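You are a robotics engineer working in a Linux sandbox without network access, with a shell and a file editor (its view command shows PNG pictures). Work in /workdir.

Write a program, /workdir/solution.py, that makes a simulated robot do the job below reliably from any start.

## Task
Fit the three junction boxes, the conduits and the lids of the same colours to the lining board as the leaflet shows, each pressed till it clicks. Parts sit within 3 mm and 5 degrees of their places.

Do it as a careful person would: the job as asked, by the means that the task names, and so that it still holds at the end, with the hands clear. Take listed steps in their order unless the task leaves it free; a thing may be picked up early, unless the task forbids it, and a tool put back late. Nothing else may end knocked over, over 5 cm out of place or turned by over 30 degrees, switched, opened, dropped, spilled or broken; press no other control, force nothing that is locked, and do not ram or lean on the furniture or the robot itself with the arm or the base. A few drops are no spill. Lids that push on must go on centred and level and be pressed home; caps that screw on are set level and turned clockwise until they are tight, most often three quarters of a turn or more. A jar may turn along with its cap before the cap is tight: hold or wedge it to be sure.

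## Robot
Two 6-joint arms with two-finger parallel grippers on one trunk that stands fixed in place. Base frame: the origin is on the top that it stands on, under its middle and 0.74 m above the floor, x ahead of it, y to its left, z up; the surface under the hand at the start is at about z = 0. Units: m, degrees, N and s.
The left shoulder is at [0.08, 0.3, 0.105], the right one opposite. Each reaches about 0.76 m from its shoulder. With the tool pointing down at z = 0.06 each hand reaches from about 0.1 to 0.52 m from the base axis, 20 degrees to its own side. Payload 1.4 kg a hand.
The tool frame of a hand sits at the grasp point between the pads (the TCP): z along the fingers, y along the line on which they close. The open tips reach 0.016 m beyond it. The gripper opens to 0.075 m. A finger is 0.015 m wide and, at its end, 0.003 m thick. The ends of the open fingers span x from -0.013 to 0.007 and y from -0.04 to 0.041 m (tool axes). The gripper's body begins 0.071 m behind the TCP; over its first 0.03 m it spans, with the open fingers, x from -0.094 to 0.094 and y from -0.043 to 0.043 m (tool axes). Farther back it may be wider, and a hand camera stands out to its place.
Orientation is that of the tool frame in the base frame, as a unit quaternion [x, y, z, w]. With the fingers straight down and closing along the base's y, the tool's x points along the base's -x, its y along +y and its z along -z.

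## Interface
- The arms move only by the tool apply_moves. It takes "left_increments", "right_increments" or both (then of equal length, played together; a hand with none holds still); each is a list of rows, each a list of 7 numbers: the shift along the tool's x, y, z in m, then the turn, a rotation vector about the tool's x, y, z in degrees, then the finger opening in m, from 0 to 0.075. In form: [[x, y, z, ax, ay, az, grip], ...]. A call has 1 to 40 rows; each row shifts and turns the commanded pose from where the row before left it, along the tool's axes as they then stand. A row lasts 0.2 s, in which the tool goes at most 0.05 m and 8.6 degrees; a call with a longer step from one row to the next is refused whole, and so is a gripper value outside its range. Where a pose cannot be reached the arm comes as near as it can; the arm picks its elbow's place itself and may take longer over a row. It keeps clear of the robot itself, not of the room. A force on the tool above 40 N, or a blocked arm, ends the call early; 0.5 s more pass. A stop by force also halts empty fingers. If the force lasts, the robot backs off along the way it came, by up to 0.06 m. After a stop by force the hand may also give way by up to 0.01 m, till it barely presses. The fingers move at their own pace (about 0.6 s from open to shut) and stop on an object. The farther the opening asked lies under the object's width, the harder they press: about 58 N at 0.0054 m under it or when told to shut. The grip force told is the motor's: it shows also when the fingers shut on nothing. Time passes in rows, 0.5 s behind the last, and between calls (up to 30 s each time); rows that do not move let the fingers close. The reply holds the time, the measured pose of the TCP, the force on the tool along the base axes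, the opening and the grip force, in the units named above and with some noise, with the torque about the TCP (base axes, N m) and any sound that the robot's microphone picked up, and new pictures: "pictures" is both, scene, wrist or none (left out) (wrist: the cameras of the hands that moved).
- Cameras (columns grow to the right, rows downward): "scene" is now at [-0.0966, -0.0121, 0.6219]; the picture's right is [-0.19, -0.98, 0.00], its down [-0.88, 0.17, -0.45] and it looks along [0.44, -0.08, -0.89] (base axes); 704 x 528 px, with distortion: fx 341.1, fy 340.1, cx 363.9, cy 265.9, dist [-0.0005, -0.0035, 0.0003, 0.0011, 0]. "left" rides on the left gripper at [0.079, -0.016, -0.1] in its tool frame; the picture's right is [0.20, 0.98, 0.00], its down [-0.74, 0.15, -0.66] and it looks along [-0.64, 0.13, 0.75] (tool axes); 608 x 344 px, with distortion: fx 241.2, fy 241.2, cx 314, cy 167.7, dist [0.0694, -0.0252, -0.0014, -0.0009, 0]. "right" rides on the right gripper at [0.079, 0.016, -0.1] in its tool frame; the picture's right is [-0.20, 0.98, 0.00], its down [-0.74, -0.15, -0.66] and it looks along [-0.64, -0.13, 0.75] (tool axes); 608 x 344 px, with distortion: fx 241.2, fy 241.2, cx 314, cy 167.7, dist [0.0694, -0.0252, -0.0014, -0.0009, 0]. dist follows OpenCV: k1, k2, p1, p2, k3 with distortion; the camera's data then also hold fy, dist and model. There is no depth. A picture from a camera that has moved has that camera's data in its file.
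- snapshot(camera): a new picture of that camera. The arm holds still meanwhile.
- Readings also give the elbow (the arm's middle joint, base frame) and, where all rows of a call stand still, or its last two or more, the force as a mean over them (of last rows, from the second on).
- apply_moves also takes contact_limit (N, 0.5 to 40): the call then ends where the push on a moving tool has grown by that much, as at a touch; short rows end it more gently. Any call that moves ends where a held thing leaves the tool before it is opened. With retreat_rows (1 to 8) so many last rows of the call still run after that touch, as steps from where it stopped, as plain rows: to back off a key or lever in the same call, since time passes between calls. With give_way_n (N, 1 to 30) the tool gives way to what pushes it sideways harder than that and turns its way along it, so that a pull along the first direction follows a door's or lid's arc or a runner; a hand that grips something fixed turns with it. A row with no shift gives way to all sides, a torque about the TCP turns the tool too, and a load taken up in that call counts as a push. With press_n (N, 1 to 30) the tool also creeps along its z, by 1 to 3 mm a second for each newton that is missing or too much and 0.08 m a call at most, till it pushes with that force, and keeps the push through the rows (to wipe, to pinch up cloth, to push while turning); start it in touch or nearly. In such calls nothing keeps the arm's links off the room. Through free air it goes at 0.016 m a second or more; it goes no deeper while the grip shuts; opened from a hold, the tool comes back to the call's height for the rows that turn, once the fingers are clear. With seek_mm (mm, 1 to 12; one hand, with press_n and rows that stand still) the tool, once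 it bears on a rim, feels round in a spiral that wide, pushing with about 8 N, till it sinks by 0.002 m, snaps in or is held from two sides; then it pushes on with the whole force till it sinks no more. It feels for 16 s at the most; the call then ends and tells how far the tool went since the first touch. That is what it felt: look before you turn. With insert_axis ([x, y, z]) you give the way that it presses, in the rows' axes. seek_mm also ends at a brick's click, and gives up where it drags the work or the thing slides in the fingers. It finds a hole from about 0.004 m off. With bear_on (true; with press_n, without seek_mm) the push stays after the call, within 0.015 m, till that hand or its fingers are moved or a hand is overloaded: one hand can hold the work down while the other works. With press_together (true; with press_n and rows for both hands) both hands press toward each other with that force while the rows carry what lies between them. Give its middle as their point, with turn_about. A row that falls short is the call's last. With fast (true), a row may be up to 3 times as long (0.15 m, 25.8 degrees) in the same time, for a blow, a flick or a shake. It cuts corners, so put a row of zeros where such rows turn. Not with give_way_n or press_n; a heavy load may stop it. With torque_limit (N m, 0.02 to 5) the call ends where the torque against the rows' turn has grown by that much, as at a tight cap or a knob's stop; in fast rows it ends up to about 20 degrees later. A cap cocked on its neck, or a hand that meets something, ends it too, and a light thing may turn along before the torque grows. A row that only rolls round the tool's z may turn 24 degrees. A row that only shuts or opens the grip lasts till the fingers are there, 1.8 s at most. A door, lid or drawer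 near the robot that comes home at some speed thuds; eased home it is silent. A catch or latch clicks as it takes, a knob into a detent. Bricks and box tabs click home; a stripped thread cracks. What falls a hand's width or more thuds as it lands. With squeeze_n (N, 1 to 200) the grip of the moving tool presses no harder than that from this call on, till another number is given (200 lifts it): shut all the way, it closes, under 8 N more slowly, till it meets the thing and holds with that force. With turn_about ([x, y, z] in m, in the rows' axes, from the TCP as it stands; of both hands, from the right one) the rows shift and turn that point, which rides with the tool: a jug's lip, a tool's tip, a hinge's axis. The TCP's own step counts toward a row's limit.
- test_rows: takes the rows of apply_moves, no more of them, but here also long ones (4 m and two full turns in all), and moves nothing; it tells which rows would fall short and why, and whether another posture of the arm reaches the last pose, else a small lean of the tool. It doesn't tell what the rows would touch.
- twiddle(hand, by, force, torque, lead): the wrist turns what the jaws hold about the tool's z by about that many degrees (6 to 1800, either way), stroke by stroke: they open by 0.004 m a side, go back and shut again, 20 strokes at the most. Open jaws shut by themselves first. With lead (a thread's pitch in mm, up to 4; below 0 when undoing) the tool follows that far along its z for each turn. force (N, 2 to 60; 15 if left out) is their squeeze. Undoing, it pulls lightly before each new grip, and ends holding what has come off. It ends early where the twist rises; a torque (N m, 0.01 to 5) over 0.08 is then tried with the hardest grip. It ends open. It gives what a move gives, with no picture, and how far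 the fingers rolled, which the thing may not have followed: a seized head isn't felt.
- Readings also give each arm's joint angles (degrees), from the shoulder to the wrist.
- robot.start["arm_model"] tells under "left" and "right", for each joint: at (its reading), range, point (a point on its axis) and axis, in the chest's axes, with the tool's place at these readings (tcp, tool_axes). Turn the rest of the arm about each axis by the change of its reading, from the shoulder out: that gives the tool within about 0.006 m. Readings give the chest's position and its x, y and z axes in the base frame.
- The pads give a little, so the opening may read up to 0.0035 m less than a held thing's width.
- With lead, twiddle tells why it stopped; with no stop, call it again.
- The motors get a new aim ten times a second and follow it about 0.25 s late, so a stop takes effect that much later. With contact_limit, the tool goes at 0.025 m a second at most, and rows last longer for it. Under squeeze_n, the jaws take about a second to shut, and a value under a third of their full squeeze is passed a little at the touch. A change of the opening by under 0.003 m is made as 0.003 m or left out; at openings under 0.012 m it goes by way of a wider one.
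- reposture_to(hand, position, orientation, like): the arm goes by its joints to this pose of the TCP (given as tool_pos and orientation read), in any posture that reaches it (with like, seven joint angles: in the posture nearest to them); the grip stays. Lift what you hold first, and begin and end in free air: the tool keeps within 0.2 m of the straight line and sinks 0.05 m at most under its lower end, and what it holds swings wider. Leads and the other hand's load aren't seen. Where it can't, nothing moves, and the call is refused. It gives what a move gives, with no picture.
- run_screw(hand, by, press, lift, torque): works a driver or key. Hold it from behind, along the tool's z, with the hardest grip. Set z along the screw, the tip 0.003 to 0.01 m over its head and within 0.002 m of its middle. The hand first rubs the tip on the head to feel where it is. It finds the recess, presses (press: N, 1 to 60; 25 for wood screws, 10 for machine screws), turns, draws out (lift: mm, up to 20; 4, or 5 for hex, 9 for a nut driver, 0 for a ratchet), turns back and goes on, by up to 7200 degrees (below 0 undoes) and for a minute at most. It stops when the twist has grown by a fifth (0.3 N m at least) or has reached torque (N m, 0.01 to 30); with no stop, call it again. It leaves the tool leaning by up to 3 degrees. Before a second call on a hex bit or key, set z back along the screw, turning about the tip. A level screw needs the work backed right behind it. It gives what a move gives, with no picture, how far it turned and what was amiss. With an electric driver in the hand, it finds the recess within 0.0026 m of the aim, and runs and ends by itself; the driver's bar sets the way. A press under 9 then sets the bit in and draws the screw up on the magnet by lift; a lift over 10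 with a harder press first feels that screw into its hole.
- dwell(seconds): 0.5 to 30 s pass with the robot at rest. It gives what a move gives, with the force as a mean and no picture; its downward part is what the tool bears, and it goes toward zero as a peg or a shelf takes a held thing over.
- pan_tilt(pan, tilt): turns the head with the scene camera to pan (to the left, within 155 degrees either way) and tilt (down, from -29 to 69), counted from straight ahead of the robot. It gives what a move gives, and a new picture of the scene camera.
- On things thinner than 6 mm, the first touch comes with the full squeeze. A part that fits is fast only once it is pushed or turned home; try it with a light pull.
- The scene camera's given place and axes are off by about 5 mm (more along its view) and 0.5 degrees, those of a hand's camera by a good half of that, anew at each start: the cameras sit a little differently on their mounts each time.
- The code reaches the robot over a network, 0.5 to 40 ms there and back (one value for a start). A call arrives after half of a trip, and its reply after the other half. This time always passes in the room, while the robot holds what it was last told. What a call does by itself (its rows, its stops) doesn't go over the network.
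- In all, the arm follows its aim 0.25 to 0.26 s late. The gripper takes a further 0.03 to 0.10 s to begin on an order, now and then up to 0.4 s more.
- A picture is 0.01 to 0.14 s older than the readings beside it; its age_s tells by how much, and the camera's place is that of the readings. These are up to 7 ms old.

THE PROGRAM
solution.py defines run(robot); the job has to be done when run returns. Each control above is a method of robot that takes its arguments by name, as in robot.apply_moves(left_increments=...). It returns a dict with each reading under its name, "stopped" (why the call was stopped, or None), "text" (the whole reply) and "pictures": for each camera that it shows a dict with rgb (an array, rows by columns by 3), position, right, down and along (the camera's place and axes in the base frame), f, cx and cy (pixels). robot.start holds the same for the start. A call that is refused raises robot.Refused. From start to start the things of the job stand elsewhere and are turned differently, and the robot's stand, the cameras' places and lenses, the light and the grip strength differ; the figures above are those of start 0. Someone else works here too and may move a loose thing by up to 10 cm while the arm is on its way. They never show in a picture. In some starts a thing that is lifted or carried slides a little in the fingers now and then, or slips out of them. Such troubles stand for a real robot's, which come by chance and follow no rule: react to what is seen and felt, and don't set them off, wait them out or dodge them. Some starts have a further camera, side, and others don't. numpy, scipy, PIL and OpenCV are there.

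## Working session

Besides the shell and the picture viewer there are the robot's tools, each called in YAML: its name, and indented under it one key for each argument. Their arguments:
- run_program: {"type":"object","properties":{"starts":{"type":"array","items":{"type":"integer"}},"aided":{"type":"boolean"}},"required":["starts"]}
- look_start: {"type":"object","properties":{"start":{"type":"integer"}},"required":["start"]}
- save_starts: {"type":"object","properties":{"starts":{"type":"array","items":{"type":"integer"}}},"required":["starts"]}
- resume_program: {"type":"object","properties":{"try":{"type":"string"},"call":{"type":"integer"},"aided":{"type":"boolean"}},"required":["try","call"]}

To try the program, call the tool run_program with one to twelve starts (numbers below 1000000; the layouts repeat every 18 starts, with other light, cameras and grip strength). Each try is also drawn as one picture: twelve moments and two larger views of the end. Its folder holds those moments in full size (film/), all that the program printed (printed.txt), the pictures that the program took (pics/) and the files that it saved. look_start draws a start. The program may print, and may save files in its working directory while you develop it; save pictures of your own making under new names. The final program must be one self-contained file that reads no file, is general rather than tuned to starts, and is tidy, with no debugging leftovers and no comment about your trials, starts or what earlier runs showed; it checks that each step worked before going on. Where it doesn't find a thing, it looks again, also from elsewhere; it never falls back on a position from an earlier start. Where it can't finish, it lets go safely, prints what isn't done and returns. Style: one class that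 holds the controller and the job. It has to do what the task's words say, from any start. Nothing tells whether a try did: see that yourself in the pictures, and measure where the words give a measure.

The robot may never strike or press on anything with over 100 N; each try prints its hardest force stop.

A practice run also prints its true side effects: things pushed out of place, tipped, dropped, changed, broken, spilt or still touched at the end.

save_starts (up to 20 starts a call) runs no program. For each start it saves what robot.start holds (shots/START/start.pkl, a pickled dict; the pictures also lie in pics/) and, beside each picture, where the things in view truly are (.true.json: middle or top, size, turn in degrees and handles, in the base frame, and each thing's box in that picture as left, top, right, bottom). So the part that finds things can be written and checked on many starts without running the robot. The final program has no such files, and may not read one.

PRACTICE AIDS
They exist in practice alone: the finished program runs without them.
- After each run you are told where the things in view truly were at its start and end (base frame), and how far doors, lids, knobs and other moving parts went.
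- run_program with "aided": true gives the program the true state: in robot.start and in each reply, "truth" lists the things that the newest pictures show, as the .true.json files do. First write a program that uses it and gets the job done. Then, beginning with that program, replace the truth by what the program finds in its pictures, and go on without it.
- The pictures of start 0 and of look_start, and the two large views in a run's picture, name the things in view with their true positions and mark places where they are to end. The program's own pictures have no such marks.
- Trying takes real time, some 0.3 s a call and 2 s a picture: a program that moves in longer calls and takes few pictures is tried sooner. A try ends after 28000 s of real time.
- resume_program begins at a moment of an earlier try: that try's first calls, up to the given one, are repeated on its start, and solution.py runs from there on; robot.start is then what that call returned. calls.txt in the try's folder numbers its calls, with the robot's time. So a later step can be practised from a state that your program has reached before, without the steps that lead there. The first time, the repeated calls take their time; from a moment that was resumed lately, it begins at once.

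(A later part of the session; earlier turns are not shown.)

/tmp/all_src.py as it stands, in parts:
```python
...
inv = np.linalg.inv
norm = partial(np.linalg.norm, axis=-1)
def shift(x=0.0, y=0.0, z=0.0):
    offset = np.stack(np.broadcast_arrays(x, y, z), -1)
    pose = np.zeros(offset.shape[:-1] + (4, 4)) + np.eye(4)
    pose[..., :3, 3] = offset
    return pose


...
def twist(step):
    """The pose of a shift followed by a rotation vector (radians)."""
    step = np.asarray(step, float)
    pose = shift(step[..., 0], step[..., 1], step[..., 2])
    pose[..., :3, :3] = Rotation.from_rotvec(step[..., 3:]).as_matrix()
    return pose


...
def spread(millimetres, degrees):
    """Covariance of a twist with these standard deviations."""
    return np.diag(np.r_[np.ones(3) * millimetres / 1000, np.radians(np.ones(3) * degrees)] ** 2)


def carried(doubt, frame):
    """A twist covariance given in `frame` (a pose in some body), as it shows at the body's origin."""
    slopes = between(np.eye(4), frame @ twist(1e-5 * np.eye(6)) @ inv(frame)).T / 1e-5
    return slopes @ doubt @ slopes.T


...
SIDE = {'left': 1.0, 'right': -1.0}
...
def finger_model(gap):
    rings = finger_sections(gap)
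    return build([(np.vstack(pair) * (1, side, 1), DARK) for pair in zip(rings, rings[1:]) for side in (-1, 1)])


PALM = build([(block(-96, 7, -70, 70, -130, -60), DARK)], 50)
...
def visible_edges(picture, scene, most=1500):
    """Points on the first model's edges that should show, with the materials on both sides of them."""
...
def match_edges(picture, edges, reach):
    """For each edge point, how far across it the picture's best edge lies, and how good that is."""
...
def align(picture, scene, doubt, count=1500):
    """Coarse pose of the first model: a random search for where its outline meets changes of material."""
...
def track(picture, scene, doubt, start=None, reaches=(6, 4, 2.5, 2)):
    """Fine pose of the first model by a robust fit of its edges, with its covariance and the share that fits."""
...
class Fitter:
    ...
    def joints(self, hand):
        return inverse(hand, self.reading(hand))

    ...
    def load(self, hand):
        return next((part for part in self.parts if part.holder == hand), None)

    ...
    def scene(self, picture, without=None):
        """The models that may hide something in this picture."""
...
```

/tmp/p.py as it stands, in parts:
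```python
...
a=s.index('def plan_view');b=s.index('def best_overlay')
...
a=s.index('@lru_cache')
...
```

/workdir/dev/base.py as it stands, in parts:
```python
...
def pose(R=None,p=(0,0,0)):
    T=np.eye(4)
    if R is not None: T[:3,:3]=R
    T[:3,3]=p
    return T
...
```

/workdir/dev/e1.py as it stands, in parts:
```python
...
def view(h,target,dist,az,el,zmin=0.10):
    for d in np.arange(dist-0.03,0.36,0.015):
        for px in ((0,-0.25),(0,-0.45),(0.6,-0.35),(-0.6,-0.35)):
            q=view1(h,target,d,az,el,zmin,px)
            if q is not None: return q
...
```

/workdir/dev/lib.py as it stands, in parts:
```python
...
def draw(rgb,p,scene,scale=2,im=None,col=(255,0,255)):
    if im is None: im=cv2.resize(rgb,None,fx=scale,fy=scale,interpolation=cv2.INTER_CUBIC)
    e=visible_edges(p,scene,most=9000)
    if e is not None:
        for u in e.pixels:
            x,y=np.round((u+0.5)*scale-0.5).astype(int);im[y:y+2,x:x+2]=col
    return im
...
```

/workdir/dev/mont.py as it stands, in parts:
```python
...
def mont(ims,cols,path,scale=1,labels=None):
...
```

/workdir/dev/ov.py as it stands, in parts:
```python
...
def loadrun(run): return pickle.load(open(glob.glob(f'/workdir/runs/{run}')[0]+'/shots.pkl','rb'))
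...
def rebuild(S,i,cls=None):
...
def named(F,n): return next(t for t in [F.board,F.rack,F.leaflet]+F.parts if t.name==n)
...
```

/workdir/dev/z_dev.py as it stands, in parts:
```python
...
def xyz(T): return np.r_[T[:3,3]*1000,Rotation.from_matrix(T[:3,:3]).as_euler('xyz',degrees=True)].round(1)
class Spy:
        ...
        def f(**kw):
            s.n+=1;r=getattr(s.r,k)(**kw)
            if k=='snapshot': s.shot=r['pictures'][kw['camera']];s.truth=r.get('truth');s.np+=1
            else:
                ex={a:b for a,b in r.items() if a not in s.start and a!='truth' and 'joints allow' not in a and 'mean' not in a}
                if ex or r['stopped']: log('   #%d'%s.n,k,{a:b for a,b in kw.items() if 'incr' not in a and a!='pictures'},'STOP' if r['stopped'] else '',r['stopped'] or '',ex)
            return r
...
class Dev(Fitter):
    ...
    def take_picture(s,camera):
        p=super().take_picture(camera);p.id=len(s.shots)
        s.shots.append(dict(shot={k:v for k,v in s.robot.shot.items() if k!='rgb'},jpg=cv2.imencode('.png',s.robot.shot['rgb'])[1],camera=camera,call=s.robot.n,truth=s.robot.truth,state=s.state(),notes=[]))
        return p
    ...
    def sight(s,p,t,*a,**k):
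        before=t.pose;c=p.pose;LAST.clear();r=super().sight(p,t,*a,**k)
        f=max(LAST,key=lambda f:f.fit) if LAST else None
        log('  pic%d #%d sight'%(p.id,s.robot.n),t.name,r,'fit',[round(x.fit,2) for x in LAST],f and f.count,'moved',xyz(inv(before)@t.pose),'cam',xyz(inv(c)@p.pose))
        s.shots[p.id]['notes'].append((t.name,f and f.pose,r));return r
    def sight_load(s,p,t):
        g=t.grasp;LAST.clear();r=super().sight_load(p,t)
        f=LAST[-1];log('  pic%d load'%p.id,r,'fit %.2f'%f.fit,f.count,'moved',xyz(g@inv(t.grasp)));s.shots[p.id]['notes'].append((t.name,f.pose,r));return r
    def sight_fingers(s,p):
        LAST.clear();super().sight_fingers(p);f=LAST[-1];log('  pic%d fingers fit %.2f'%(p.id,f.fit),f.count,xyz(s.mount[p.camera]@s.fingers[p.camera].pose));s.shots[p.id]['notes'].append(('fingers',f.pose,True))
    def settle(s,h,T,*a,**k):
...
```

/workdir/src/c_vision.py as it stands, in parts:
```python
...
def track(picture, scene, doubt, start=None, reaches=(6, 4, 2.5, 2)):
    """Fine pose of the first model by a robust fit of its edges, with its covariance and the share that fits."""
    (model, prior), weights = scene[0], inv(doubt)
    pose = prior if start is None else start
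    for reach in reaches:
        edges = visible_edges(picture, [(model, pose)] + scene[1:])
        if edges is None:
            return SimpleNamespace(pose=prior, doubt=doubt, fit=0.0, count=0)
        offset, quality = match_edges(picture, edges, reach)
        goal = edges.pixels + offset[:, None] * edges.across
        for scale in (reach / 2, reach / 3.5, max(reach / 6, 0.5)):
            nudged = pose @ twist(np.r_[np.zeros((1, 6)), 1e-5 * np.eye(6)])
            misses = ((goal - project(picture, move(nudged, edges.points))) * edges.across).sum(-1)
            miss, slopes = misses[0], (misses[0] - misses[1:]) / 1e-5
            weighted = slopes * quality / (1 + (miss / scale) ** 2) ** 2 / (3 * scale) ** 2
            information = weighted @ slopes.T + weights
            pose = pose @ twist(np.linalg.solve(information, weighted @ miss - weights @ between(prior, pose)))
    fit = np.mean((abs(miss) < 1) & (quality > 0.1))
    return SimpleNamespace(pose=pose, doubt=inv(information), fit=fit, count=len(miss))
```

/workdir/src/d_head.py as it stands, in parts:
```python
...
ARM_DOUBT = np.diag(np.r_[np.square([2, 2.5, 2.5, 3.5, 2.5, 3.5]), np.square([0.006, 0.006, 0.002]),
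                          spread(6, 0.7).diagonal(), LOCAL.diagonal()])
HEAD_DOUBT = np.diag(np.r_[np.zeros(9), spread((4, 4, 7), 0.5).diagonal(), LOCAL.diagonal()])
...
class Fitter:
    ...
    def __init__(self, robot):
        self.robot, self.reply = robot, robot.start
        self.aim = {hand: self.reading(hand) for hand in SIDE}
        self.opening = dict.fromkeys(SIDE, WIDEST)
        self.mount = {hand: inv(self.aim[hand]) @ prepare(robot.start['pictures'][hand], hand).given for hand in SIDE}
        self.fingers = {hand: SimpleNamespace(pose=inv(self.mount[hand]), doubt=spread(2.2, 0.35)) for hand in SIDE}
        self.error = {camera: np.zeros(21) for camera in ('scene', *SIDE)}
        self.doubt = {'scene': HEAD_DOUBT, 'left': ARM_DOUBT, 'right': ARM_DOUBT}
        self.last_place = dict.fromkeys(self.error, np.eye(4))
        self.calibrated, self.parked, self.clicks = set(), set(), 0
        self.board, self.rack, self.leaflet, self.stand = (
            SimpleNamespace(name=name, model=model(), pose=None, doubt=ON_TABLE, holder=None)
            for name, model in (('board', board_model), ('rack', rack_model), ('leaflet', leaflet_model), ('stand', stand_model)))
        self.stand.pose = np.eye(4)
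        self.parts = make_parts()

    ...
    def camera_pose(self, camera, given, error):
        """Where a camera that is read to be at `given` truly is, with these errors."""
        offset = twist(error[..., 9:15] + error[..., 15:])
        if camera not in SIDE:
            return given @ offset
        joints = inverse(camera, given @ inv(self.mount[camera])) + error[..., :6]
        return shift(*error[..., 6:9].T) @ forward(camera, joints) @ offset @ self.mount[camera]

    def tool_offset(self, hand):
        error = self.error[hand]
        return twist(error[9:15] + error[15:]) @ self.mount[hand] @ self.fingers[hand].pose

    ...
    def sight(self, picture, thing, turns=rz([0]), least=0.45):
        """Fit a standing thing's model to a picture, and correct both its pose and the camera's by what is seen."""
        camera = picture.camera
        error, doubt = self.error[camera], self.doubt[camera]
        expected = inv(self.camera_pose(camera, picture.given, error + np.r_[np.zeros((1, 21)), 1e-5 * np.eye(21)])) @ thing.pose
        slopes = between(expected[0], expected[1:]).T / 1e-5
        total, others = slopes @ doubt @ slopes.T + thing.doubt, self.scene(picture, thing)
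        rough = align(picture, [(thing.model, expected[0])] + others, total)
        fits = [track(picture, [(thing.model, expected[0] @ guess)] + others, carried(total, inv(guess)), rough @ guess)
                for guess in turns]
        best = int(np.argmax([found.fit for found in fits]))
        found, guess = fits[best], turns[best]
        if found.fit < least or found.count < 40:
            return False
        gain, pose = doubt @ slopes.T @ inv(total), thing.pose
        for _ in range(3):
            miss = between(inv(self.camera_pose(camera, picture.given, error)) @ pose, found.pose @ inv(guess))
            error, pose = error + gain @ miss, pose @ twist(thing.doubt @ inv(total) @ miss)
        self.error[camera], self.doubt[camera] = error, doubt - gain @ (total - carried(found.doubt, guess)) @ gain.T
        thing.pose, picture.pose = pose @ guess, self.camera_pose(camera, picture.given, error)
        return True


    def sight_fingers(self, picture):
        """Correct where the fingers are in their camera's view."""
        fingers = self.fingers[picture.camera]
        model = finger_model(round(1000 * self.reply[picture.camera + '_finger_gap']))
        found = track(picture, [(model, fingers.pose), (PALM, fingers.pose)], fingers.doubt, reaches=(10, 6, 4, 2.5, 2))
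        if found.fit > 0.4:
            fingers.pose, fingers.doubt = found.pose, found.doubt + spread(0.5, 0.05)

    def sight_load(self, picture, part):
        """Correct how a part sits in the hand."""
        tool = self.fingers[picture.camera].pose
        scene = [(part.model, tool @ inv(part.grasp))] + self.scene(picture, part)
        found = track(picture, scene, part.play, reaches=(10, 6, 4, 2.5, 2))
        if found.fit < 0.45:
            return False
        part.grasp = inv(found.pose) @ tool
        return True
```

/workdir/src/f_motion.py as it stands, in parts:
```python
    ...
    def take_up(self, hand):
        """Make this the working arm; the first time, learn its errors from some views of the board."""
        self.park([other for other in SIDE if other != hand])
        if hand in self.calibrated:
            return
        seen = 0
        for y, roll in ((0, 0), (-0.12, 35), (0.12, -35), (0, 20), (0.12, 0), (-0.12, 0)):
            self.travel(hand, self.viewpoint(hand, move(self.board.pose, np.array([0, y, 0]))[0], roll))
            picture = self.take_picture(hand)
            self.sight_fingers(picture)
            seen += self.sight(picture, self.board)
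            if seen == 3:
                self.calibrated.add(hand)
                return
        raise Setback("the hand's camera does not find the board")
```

View /workdir/view/a.png

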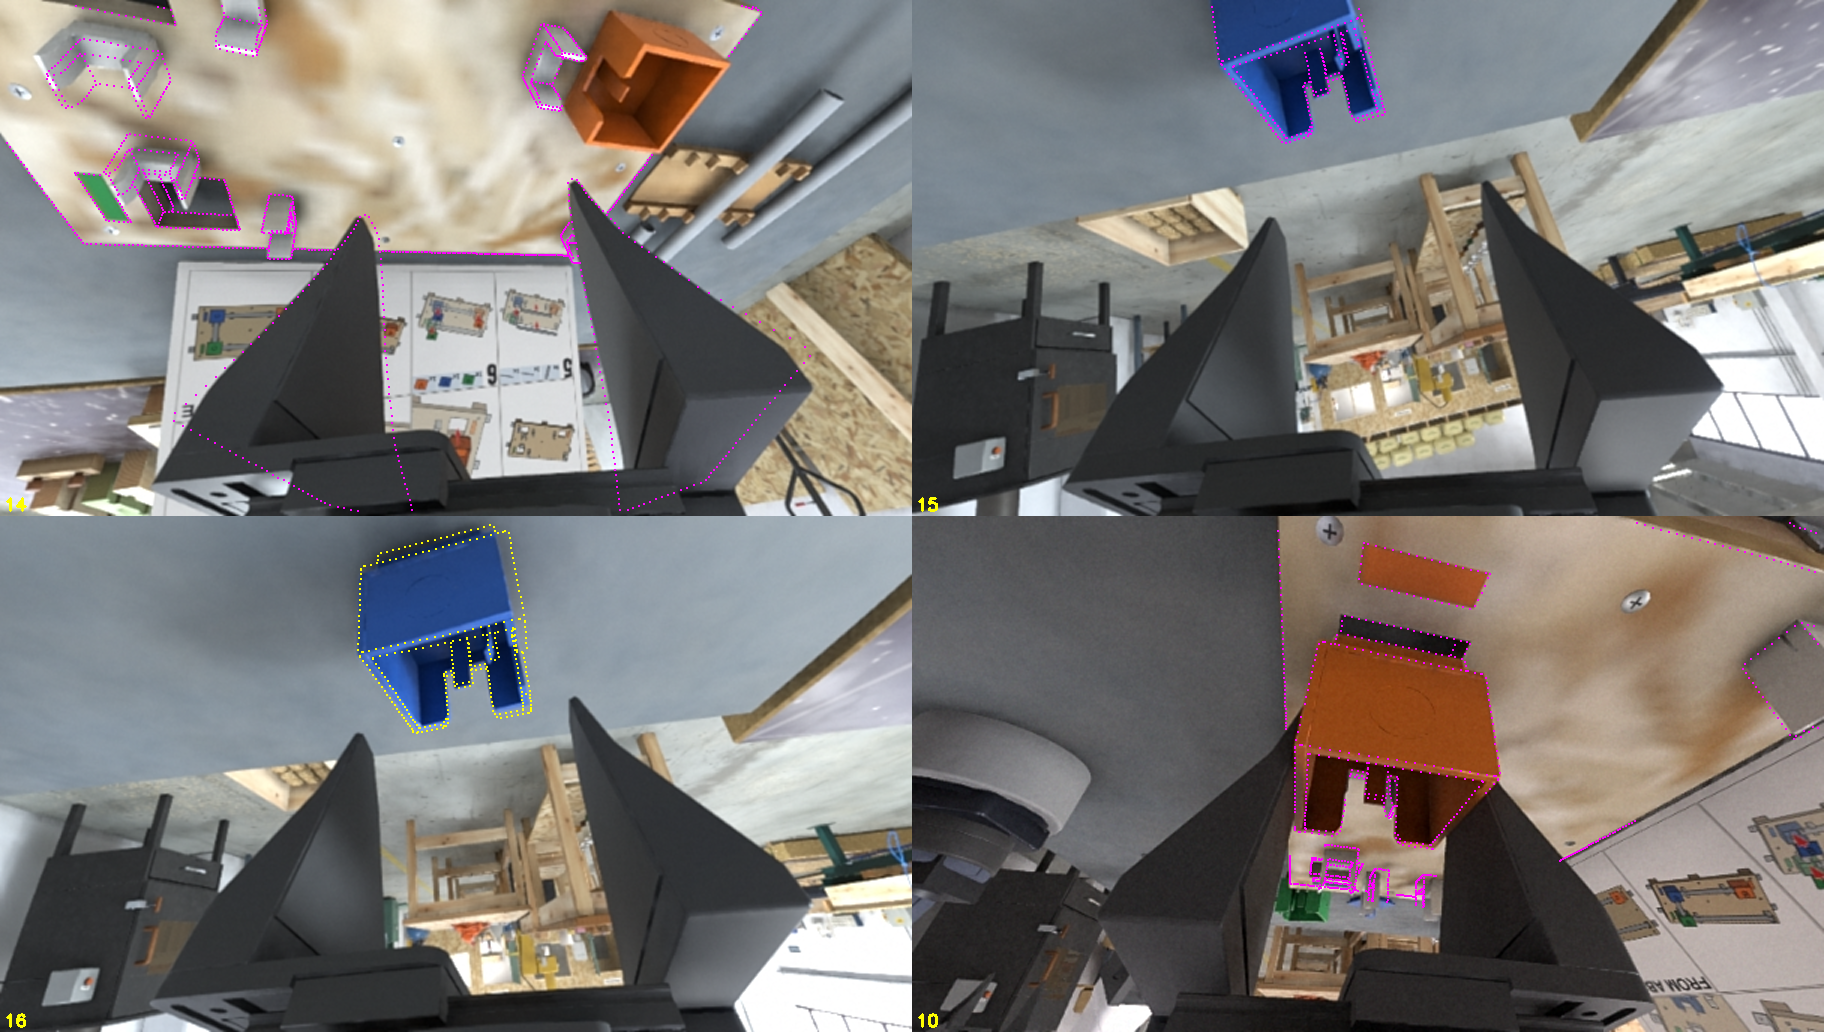

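```bash
cd /workdir/dev; cat > t22.py <<'E'
from ov import *
S=loadrun('012_start31');ims=[]
for i in (16,10,15):
    F,p=rebuild(S,i)
    ims+=[p.rgb,(np.dstack([p.looks[c] for c in (0,2,1)])*255).astype(np.uint8),np.dstack([np.clip(128-p.warmth*128,0,255).astype(np.uint8)]*3)]
F,p=rebuild(S,16);print(p.rgb[60,100],p.rgb[60,200],p.rgb[60,360],p.warmth[60,[100,200,230,300,360,400]])
mont(ims,3,'../view/a.png',1)
for run,ids in(('012_start31',(3,4,5,12,13,14)),('012_start19',(3,4,5))):
  S=loadrun(run)
  for i in ids:
    F,p=rebuild(S,i);o=[]
    for g in (74,75,76,77,78,79,80):
        T=inv(F.mount[p.camera]);f=track(p,[(finger_model(g),T),(PALM,T)],spread(2.2,0.35),reaches=(10,6,4,2.5,2));o.append((round(f.fit,2),g,xyz(F.mount[p.camera]@f.pose)))
    print(i,F.reply[p.camera+'_finger_gap'],[float(x[0]) for x in o],max(o,key=lambda x:x[0])[1:])
E
OMP_NUM_THREADS=1 python3 t22.py
```

```text
[122 132 139] [105 114 121] [135 147 157] [-0.0091 -0.0189 -0.0199 -1.0641 -0.0299 -0.0302]
3 0.075 [0.39, 0.33, 0.44, 0.73, 0.8, 0.84, 0.77] (79, array([-0.2,  1.5, -0.2, -0.1,  0. ,  0. ]))
4 0.075 [0.4, 0.4, 0.46, 0.7, 0.77, 0.81, 0.78] (79, array([-0.3,  1.6, -0.1, -0.1,  0. ,  0. ]))
5 0.075 [0.37, 0.34, 0.46, 0.66, 0.78, 0.82, 0.78] (79, array([-0.3,  1.6, -0.1, -0.1,  0. ,  0. ]))
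12 0.075 [0.32, 0.42, 0.45, 0.73, 0.73, 0.69, 0.42] (77, array([ 0.1, -2. , -1.8,  0.1,  0. ,  0. ]))
13 0.075 [0.43, 0.5, 0.55, 0.8, 0.83, 0.64, 0.58] (78, array([-0.7, -2.2, -0.7,  0.2,  0.1, -0.1]))
14 0.075 [0.41, 0.49, 0.53, 0.79, 0.85, 0.74, 0.62] (78, array([-0.5, -2.1, -0.8,  0.1,  0. , -0. ]))
3 0.075 [0.75, 0.41, 0.36, 0.33, 0.34, 0.34, 0.15] (74, array([-0.7,  0.5,  1.7,  0. ,  0.1, -0. ]))
4 0.075 [0.71, 0.4, 0.37, 0.35, 0.28, 0.16, 0.14] (74, array([-0.6,  0.6,  1.4,  0. ,  0. , -0. ]))
5 0.075 [0.71, 0.48, 0.37, 0.33, 0.34, 0.33, 0.14] (74, array([-0.6,  0.6,  1.4, -0. ,  0. , -0. ]))
```

View /workdir/view/a.png

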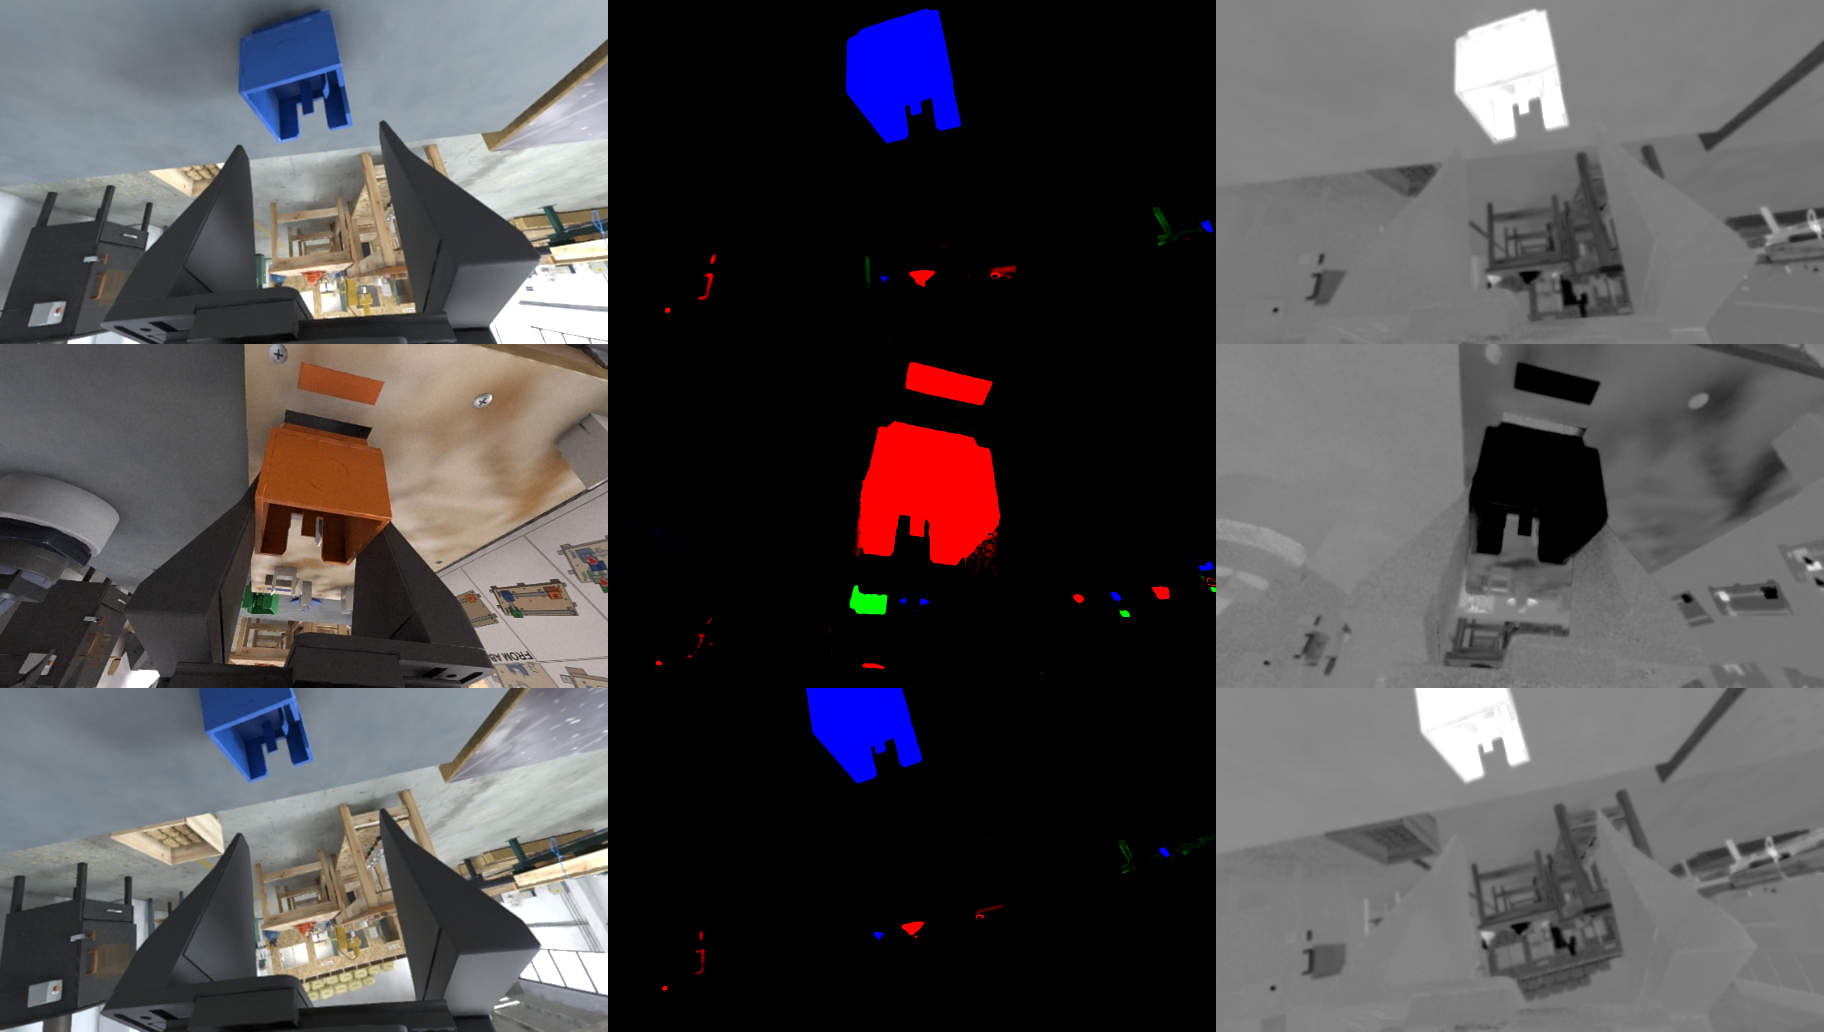

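```bash
cd /workdir/dev; cat > t22.py <<'E'
from ov import *
for run,ids in(('012_start31',(6,7,8,11,15)),('012_start19',(6,7,8,11,13))):
  S=loadrun(run)
  for i in ids:
    F,p=rebuild(S,i);o=[];g0=round(1000*F.reply[p.camera+'_finger_gap'])
    for g in range(g0-4,g0+6):
        T=inv(F.mount[p.camera]);f=track(p,[(finger_model(g),T),(PALM,T)]+[x for x in F.scene(p)[-1:] if F.load(p.camera)],spread(2.2,0.35),reaches=(10,6,4,2.5,2));o.append((round(f.fit,2),g,xyz(F.mount[p.camera]@f.pose)))
    print(i,F.reply[p.camera+'_finger_gap'],[float(x[0]) for x in o],max(o,key=lambda x:x[0])[1:])
S=loadrun('012_start31')
for i in (15,16):
    F,p=rebuild(S,i);t=named(F,'blue box');sc=[(t.model,inv(p.pose)@t.pose)]+F.scene(p,t);D=spread(10,4)
    f=track(p,sc,D,align(p,sc,D));print(f.fit,xyz(p.pose@f.pose),xyz(t.pose),F.joints('right'))
    print(F.error['right'][:6],F.error['right'][6:]*1000,np.sqrt(F.doubt['right'].diagonal()))
E
OMP_NUM_THREADS=1 python3 t22.py
```

```text
6 0.075 [0.04, 0.23, 0.24, 0.27, 0.26, 0.3, 0.45, 0.57, 0.63, 0.6] (79, array([-0.2,  1.4, -0.3, -0. ,  0. ,  0. ]))
7 0.075 [0.4, 0.4, 0.42, 0.42, 0.41, 0.43, 0.65, 0.75, 0.79, 0.67] (79, array([-0.2,  1.5, -0.2, -0.1,  0. ,  0. ]))
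8 0.0551 [0.29, 0.32, 0.35, 0.35, 0.52, 0.53, 0.58, 0.7, 0.74, 0.62] (59, array([-0.5,  1.4,  0.1,  0. , -0. , -0. ]))
11 0.0681 [0.36, 0.39, 0.38, 0.32, 0.37, 0.48, 0.59, 0.8, 0.77, 0.69] (71, array([ 0.6,  1.3, -1. , -0.1,  0. ,  0. ]))
15 0.075 [0.43, 0.43, 0.39, 0.4, 0.5, 0.51, 0.7, 0.79, 0.79, 0.57] (78, array([-0.8, -2.1, -0.2,  0.1,  0. , -0. ]))
6 0.075 [0.48, 0.58, 0.6, 0.48, 0.35, 0.27, 0.33, 0.37, 0.32, 0.21] (73, array([ 0.1,  0.7,  0.8,  0. ,  0. , -0. ]))
7 0.075 [0.48, 0.62, 0.67, 0.6, 0.37, 0.35, 0.31, 0.25, 0.24, 0.23] (73, array([ 0.2,  0.6,  1.1,  0.1,  0. , -0.1]))
8 0.0553 [0.32, 0.32, 0.36, 0.41, 0.55, 0.48, 0.46, 0.39, 0.37, 0.33] (55, array([ 0.3,  1. ,  0.2,  0. ,  0. , -0. ]))
11 0.0652 [0.45, 0.69, 0.71, 0.72, 0.62, 0.48, 0.35, 0.31, 0.31, 0.28] (64, array([-0.2,  0.5,  1.2,  0.1,  0. , -0.1]))
13 0.075 [0.73, 0.74, 0.76, 0.79, 0.59, 0.38, 0.35, 0.32, 0.3, 0.11] (74, array([-0.7,  0.5,  1.7,  0. ,  0. , -0. ]))
0.8368794326241135 [ 515.7 -452.3    6.9   -1.3   -0.7  -78.6] [ 529.7 -439.5   12.    -0.    -0.   -81.5] [ -8.6104  35.981   54.7786  67.9259 -31.6837 -69.9703]
[-1.345   1.3496  0.9052  1.832   2.4486  1.8647] [ 1.4935  1.3553  0.0249 -5.8061  0.8586  0.1779  2.4111 -8.4284 -1.6293 -0.     -0.      0.      0.      0.     -0.    ] [0.6894 0.6208 1.3043 1.2303 0.4423 0.9535 0.0036 0.0047 0.002  0.0028 0.002  0.005  0.0067 0.007  0.0119 0.001  0.001  0.001  0.0044 0.0044 0.0044]
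0.7860824742268041 [ 520.  -451.8    5.6   -1.4   -1.4  -77.6] [ 522.  -445.4   12.    -0.     0.   -81.4] [-12.5512  41.9424  53.5399  70.6089 -24.9176 -67.756 ]
[-0.8609  1.2984  1.2132  1.6854  2.3385  1.4023] [  4.3382  -0.5642  -0.148   -6.464    1.5911  -1.0133   1.7699 -10.4703  -1.4422   0.0147   0.0377  -0.0142  -0.1239  -0.0574   0.0702] [0.5501 0.5405 1.2541 1.1885 0.3718 0.8694 0.0031 0.0039 0.002  0.0023 0.0018 0.0046 0.0061 0.0064 0.0119 0.001  0.001  0.001  0.0044 0.0044 0.0044]
```

```bash
cd /workdir/dev; cat > t23.py <<'E'
from ov import *
def resid(p,sc):
    e=visible_edges(p,sc);o,q=match_edges(p,e,2.5);g=q>0.1
    return np.mean(np.minimum(o[g]**2,1.5**2))**0.5
for run,ids in(('012_start31',(3,4,12,13)),('012_start19',(3,4))):
  S=loadrun(run)
  for i in ids:
    F,p=rebuild(S,i);T0=[n[1] for n in S[i]['notes'] if n[0]=='board'][0];L=p.lens.copy();out=[];o2=[];o3=[]
    for k in (0.96,0.98,1,1.02,1.04,1.06):
        p.lens=L*[[k,1,1],[1,k,1],[1,1,1]];T=T0.copy();T[2,3]*=k
        f=track(p,[(F.board.model,T)]+F.scene(p,F.board),spread(20,4),reaches=(10,8,6,4,2.5,2,2));out.append('%.2f/%.2f'%(f.fit,resid(p,[(F.board.model,f.pose)]+F.scene(p,F.board))))
        T=inv(F.mount[p.camera]);f=track(p,[(finger_model(75),T),(PALM,T)],spread(2.2,0.35),reaches=(10,6,4,2.5,2));o2.append('%.2f'%f.fit)
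    p.lens=L
    for d in (-9,-6,-3,0,3,6):
        T=shift(z=d/1000)@inv(F.mount[p.camera]);f=track(p,[(finger_model(75),T),(PALM,T)],spread(2.2,0.35),reaches=(10,6,4,2.5,2));o3.append('%.2f'%f.fit)
    print(run,i,L[0,0],L[1,1],out,o2,o3)
E
OMP_NUM_THREADS=1 python3 t23.py
```

```text
012_start31 3 241.2 241.2 ['0.76/0.59', '0.79/0.56', '0.81/0.53', '0.80/0.61', '0.74/0.72', '0.67/0.77'] ['0.37', '0.38', '0.33', '0.52', '0.75', '0.74'] ['0.79', '0.81', '0.54', '0.33', '0.40', '0.39']
012_start31 4 241.2 241.2 ['0.61/0.70', '0.68/0.65', '0.72/0.59', '0.71/0.62', '0.66/0.73', '0.64/0.70'] ['0.37', '0.38', '0.40', '0.51', '0.74', '0.73'] ['0.81', '0.75', '0.49', '0.40', '0.39', '0.38']
012_start31 12 241.2 241.2 ['0.62/0.79', '0.69/0.72', '0.69/0.66', '0.65/0.71', '0.60/0.77', '0.62/0.78'] ['0.34', '0.32', '0.42', '0.48', '0.73', '0.52'] ['0.34', '0.76', '0.63', '0.42', '0.35', '0.34']
012_start31 13 241.2 241.2 ['0.69/0.69', '0.73/0.64', '0.71/0.68', '0.66/0.74', '0.64/0.77', '0.62/0.79'] ['0.39', '0.40', '0.50', '0.54', '0.75', '0.56'] ['0.45', '0.81', '0.52', '0.50', '0.41', '0.40']
012_start19 3 241.2 241.2 ['0.69/0.68', '0.77/0.65', '0.79/0.57', '0.75/0.62', '0.67/0.73', '0.63/0.78'] ['0.83', '0.81', '0.41', '0.31', '0.29', '0.15'] ['0.20', '0.18', '0.34', '0.41', '0.76', '0.76']
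012_start19 4 241.2 241.2 ['0.63/0.78', '0.73/0.64', '0.76/0.58', '0.73/0.64', '0.67/0.69', '0.61/0.82'] ['0.75', '0.70', '0.40', '0.33', '0.25', '0.15'] ['0.17', '0.21', '0.33', '0.40', '0.74', '0.73']
```

```bash
cd /workdir; python3 - <<'E'
p='src/d_head.py';s=open(p).read()
s=s.replace('''        self.fingers = {hand: SimpleNamespace(pose=inv(self.mount[hand]), doubt=spread(2.2, 0.35)) for hand in SIDE}
''','''        self.fingers = {hand: inv(self.mount[hand]) for hand in SIDE}
''')
s=s.replace("@ offset @ self.mount[camera]","@ offset @ inv(self.fingers[camera])")
s=s.replace('''        error = self.error[hand]
        return twist(error[9:15] + error[15:]) @ self.mount[hand] @ self.fingers[hand].pose''','''        return twist(self.error[hand][9:15] + self.error[hand][15:])''')
s=s.replace("self.fingers[hand].pose","self.fingers[hand]").replace("self.fingers[picture.camera].pose","self.fingers[picture.camera]")
s=s.replace("spread(6, 0.7).diagonal()","spread(1.5, 0.5).diagonal()")
s=s.replace("rough = align(picture, [(thing.model, expected[0])] + others, total)","rough = align(picture, [(thing.model, expected[0])] + others, total + spread(4, 0.5))")
a=s.index('    def sight_fingers');b=s.index('    def sight_load')
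s=s[:a]+'''    def sight_fingers(self, picture):
        """Measure where the fingers are in their camera's view; the camera is least sure along that view."""
        hand = picture.camera
        model, nominal = finger_model(round(1000 * self.reply[hand + '_finger_gap'])), inv(self.mount[hand])
        scene, doubt = [(model, nominal), (PALM, nominal)], carried(spread((2.5, 2.5, 6), 0.3), self.mount[hand])
        found = max((track(picture, scene, doubt, shift(z=depth) @ nominal, (10, 6, 4, 2.5, 2))
                     for depth in np.arange(-0.012, 0.013, 0.004)), key=lambda found: found.fit)
        if found.fit > 0.55:
            self.fingers[hand] = found.pose
        return found.fit > 0.55

'''+s[b:]
open(p,'w').write(s)
p='src/f_motion.py';s=open(p).read()
s=s.replace('''        seen = 0
''','''        seen, fingers_seen = 0, False
''').replace('''            self.sight_fingers(picture)
''','''            fingers_seen = fingers_seen or self.sight_fingers(picture)
''')
open(p,'w').write(s)
p='dev/z_dev.py';s=open(p).read()
s=s.replace("LAST.clear();super().sight_fingers(p);f=LAST[-1];","LAST.clear();r=super().sight_fingers(p);f=max(LAST,key=lambda f:f.fit);").replace("s.fingers[p.camera].pose));s.shots[p.id]['notes'].append(('fingers',f.pose,True))","s.fingers[p.camera]));s.shots[p.id]['notes'].append(('fingers',f.pose,r));return r")
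s=s.replace("[round(x.fit,2) for x in LAST]","' '.join('%.2f'%x.fit for x in LAST)")
open(p,'w').write(s)
E
cat > dev/t24.py <<'E'
from ov import *
import lib
LAST=[];_t=lib.track
def tr(*a,**k):
    r=_t(*a,**k);LAST.append(r);return r
lib.track=tr
for run in sys.argv[1:]:
  S=loadrun(run);mine=None;seen=set()
  for i in range(3,len(S)):
    st=S[i]['state']
    for h in SIDE:
        if not isinstance(st['me']['fingers'][h],np.ndarray): st['me']['fingers'][h]=st['me']['fingers'][h].pose
    F,p=rebuild(S,i);h=p.camera
    if h=='scene': continue
    if mine is None: mine=dict(error={c:np.zeros(21) for c in F.error},doubt={'left':ARM_DOUBT,'right':ARM_DOUBT},fingers={c:inv(F.mount[c]) for c in SIDE},last_place=dict(F.last_place))
    vars(F).update(mine);F.robot=SimpleNamespace(snapshot=lambda camera:{'pictures':{h:dict(S[i]['shot'],rgb=p.rgb)}});p=F.take_picture(h)
    for name,_,_ in S[i]['notes']:
        LAST.clear()
        if name=='fingers':
            if h not in seen: seen.add(h);F.sight_fingers(p);print(i,'fingers',[round(float(x.fit),2) for x in LAST],xyz(F.mount[h]@F.fingers[h]))
            continue
        t=named(F,name)
        if t.holder: continue
        c=p.pose;r=F.sight(p,t);tt=[x for x in (S[i]['truth'] or []) if norm(np.array(x['centre'][:2])-t.pose[:2,3])<0.03]
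        print(i,h,name,r,'%.2f'%LAST[-1].fit,'cam',xyz(inv(c)@p.pose),'vs truth',((t.pose[:2,3]-tt[0]['centre'][:2])*1000).round(1) if tt else '',round(t.pose[2,3]*1000,1))
  for h in seen: print(h,F.error[h][:6].round(1),(F.error[h][6:15]*np.r_[[1000]*6,[57.3]*3]).round(1))
E
cd dev; OMP_NUM_THREADS=1 python3 t24.py 012_start31 012_start19
```

```text
3 fingers [0.78, 0.79, 0.78, 0.78, 0.78, 0.78, 0.8] [ 3.5  0.7 -5.6 -0.1 -0.  -0. ]
3 left board True 0.80 cam [-9.4 -9.2  3.4 -3.6 -0.2 -0.2] vs truth  40.0
4 left board True 0.71 cam [ 1.6 -1.2  2.8 -0.1  0.4  0. ] vs truth  40.0
5 left board True 0.83 cam [-0.5  0.6 -1.8 -0.3  0.1  0.1] vs truth  40.0
6 left orange box True 0.94 cam [-0.6 -1.5  0.7  0.   0.   0. ] vs truth [1.  4.9] 12.1
7 left orange box True 0.71 cam [ 0.1 -0.3  0.6  0.1  0.   0. ] vs truth [-2.8  3.4] 12.1
8 left board True 0.61 cam [ 0.7  0.2 -0.1  0.1  0.2  0.2] vs truth  40.0
9 left board True 0.65 cam [ 0.2 -0.4 -0.   0.   0.  -0.1] vs truth  40.0
10 left board True 0.63 cam [-0.   0.1  0.2  0.  -0.  -0. ] vs truth  40.0
11 left board True 0.60 cam [0.6 0.1 0.3 0.  0.1 0.1] vs truth  40.0
11 left orange box True 0.70 cam [ 0.1 -0.   0.   0.  -0.  -0. ] vs truth [-2.5  2.8] 41.6
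12 fingers [0.75, 0.76, 0.77, 0.75, 0.75, 0.75, 0.44] [ 2.1 -1.5 -5.3  0.1 -0.   0. ]
12 right board True 0.70 cam [-4.9 -0.8  5.4  3.7  1.3  0.7] vs truth  40.0
13 right board True 0.68 cam [ 1.2  0.3  0.2 -0.   0.5  0.2] vs truth  40.0
14 right board True 0.67 cam [-0.9  0.5  0.3  0.1 -0.3 -0.6] vs truth  40.0
15 right blue box True 0.51 cam [ 3.5 -1.2 -2.3 -0.1  0.1  0.2] vs truth [-6.2  1.2] 12.0
16 right blue box False 0.35 cam [-0.  0.  0. -0.  0.  0.] vs truth [-4.   1.6] 12.0
left [ 0.1 -0.2 -0.3 -2.7  0.3 -0. ] [-15.2   1.5  -1.    0.7   0.1  -0.4  -0.3  -0.4  -0. ]
right [-1.4  1.2 -0.2  3.   2.5  1.9] [ 3.9  3.2  0.1 -1.1  0.1 -0.2  0.2 -0.5 -0. ]
3 fingers [0.74, 0.75, 0.75, 0.75, 0.75, 0.75, 0.75] [-1.9  0.2  4.1  0.   0.1 -0. ]
3 right board True 0.79 cam [-4.5  5.7 -2.4  1.5 -0.2 -4.3] vs truth  40.0
4 right board True 0.75 cam [2.1 0.8 0.9 0.1 0.3 0. ] vs truth  40.0
5 right board True 0.73 cam [ 0.1 -0.4 -0.6 -0.3 -0.4 -0.2] vs truth  40.0
6 right orange box True 0.87 cam [ 0.4 -0.2  0.7 -0.   0.1  0.1] vs truth [-0.6  3.3] 12.0
7 right orange box True 0.85 cam [ 0.8  0.3 -0.5  0.2 -0.  -0. ] vs truth [-1.9 -0.9] 12.0
8 right board True 0.69 cam [ 0.7 -0.2  0.3 -0.1 -0.   0. ] vs truth  40.0
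9 right board True 0.68 cam [ 0.3 -0.4  0.  -0.   0.  -0.1] vs truth  40.0
10 right board True 0.64 cam [ 0.3 -0.4 -0.3 -0.   0.  -0.1] vs truth  40.0
11 right board True 0.69 cam [-0.2  0.6  0.7 -0.1 -0.  -0. ] vs truth  40.0
11 right orange box True 0.63 cam [-0.  -0.1  0.1 -0.   0.   0. ] vs truth [-1.5  6.6] 41.9
12 right blue box True 0.91 cam [ 1.1  0.2 -0.5  0.1  0.   0. ] vs truth [ 2.2 -0.1] 12.0
13 right blue box True 0.76 cam [-0.1 -0.4  0.5  0.   0.   0.1] vs truth [2.8 0.1] 12.1
right [ 1.2  0.3 -0.1  2.5 -2.8  1.8] [ 8.4  6.4 -0.2 -0.6  0.4 -0.   0.1 -0.5 -0.1]
```

```bash
cd /workdir; sed -i 's|/ (1 + (miss / scale) \*\* 2) \*\* 2 / (3 \* scale) \*\* 2|/ (1 + (miss / scale) ** 2) ** 2 / (1 + scale) ** 2|' src/c_vision.py; sed -i 's/np.arange(-0.012, 0.013, 0.004)/(-0.008, 0, 0.008)/' src/d_head.py; cd dev;  OMP_NUM_THREADS=1 python3 t24.py 012_start31 012_start19 | grep -v board
cat > t25.py <<'E'
from ov import *
S=loadrun('012_start31')
for i in (16,):
    st=S[i]['state']
    for h in SIDE:
        if not isinstance(st['me']['fingers'][h],np.ndarray): st['me']['fingers'][h]=inv(st['me']['mount'][h])
    F,p=rebuild(S,i);t=named(F,'blue box');sc=[(t.model,inv(p.pose)@t.pose)]+F.scene(p,t);D=spread((8,8,3),(0.7,0.7,8))
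    a=align(p,sc,D+spread(4,0.5));print(xyz(p.pose@a))
    ims=[draw(p.rgb,p,[(t.model,a)],3)[:500,600:1200]]
    for r in (6,4,2.5,2):
        f=track(p,sc,D,a,(r,));a=f.pose;print(f.fit,xyz(p.pose@a));ims.append(draw(p.rgb,p,[(t.model,a)],3)[:500,600:1200])
    mont(ims,3,'../view/a.png')
E
python3 t25.py
```

```text
3 fingers [0.82, 0.82, 0.82] [ 3.6  0.7 -5.9 -0.1 -0.   0. ]
6 left orange box True 0.95 cam [-0.8 -2.4  1.   0.1  0.   0. ] vs truth [0.4 4.7] 12.1
7 left orange box True 0.76 cam [ 0.2 -1.1  1.   0.   0.   0. ] vs truth [-3.3  2.7] 12.1
11 left orange box True 0.59 cam [-0.  -0.1  0.1 -0.   0.   0. ] vs truth [-2.5  2.7] 41.6
12 fingers [0.76, 0.75, 0.75] [ 2.1 -1.5 -5.3  0.1 -0.   0. ]
15 right blue box True 0.58 cam [ 3.6 -0.9 -2.8 -0.1  0.2  0.2] vs truth [-6.2  1. ] 12.0
16 right blue box True 0.48 cam [ 0.5  0.9 -2.1 -0.   0.   0.1] vs truth [-6.5  2.1] 11.9
left [ 0.4  0.1 -0.6 -3.1  0.2 -0.4] [-19.    2.7  -1.    0.3   0.1  -0.3  -0.5  -0.1   0. ]
right [-1.2  0.8  0.2  3.   2.4  1.8] [ 5.4  3.9 -0.1 -1.5 -0.1 -0.1  0.2 -0.5 -0. ]
3 fingers [0.73, 0.73, 0.73] [-1.9  0.2  4.3  0.1  0.1 -0.1]
6 right orange box True 0.88 cam [ 0.4 -0.3  0.8 -0.   0.1  0.1] vs truth [-0.7  3.4] 12.0
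7 right orange box True 0.87 cam [ 0.8  0.4 -0.5  0.2 -0.  -0. ] vs truth [-2.1 -0.9] 12.0
11 right orange box True 0.63 cam [-0.  -0.1  0.1 -0.   0.   0. ] vs truth [-1.4  6.5] 41.9
12 right blue box True 0.91 cam [ 1.1  0.2 -0.6  0.1  0.   0. ] vs truth [ 2.2 -0.2] 12.0
13 right blue box True 0.77 cam [-0.1 -0.4  0.5  0.   0.   0.1] vs truth [2.7 0.1] 12.1
right [ 1.2  0.3 -0.   2.5 -2.8  1.9] [ 8.3  6.4 -0.2 -0.6  0.4 -0.   0.2 -0.5 -0.1]
[ 520.  -450.2    6.7   -1.1   -0.1  -78.3]
0.751937984496124 [ 520.3 -450.8    5.8   -0.5   -0.5  -77.6]
0.7634730538922155 [ 520.6 -450.1    6.4   -0.4   -0.4  -77.9]
0.7331378299120235 [ 520.7 -449.9    6.5   -0.3   -0.3  -78. ]
0.7 [ 520.7 -449.8    6.6   -0.3   -0.2  -78.1]
```

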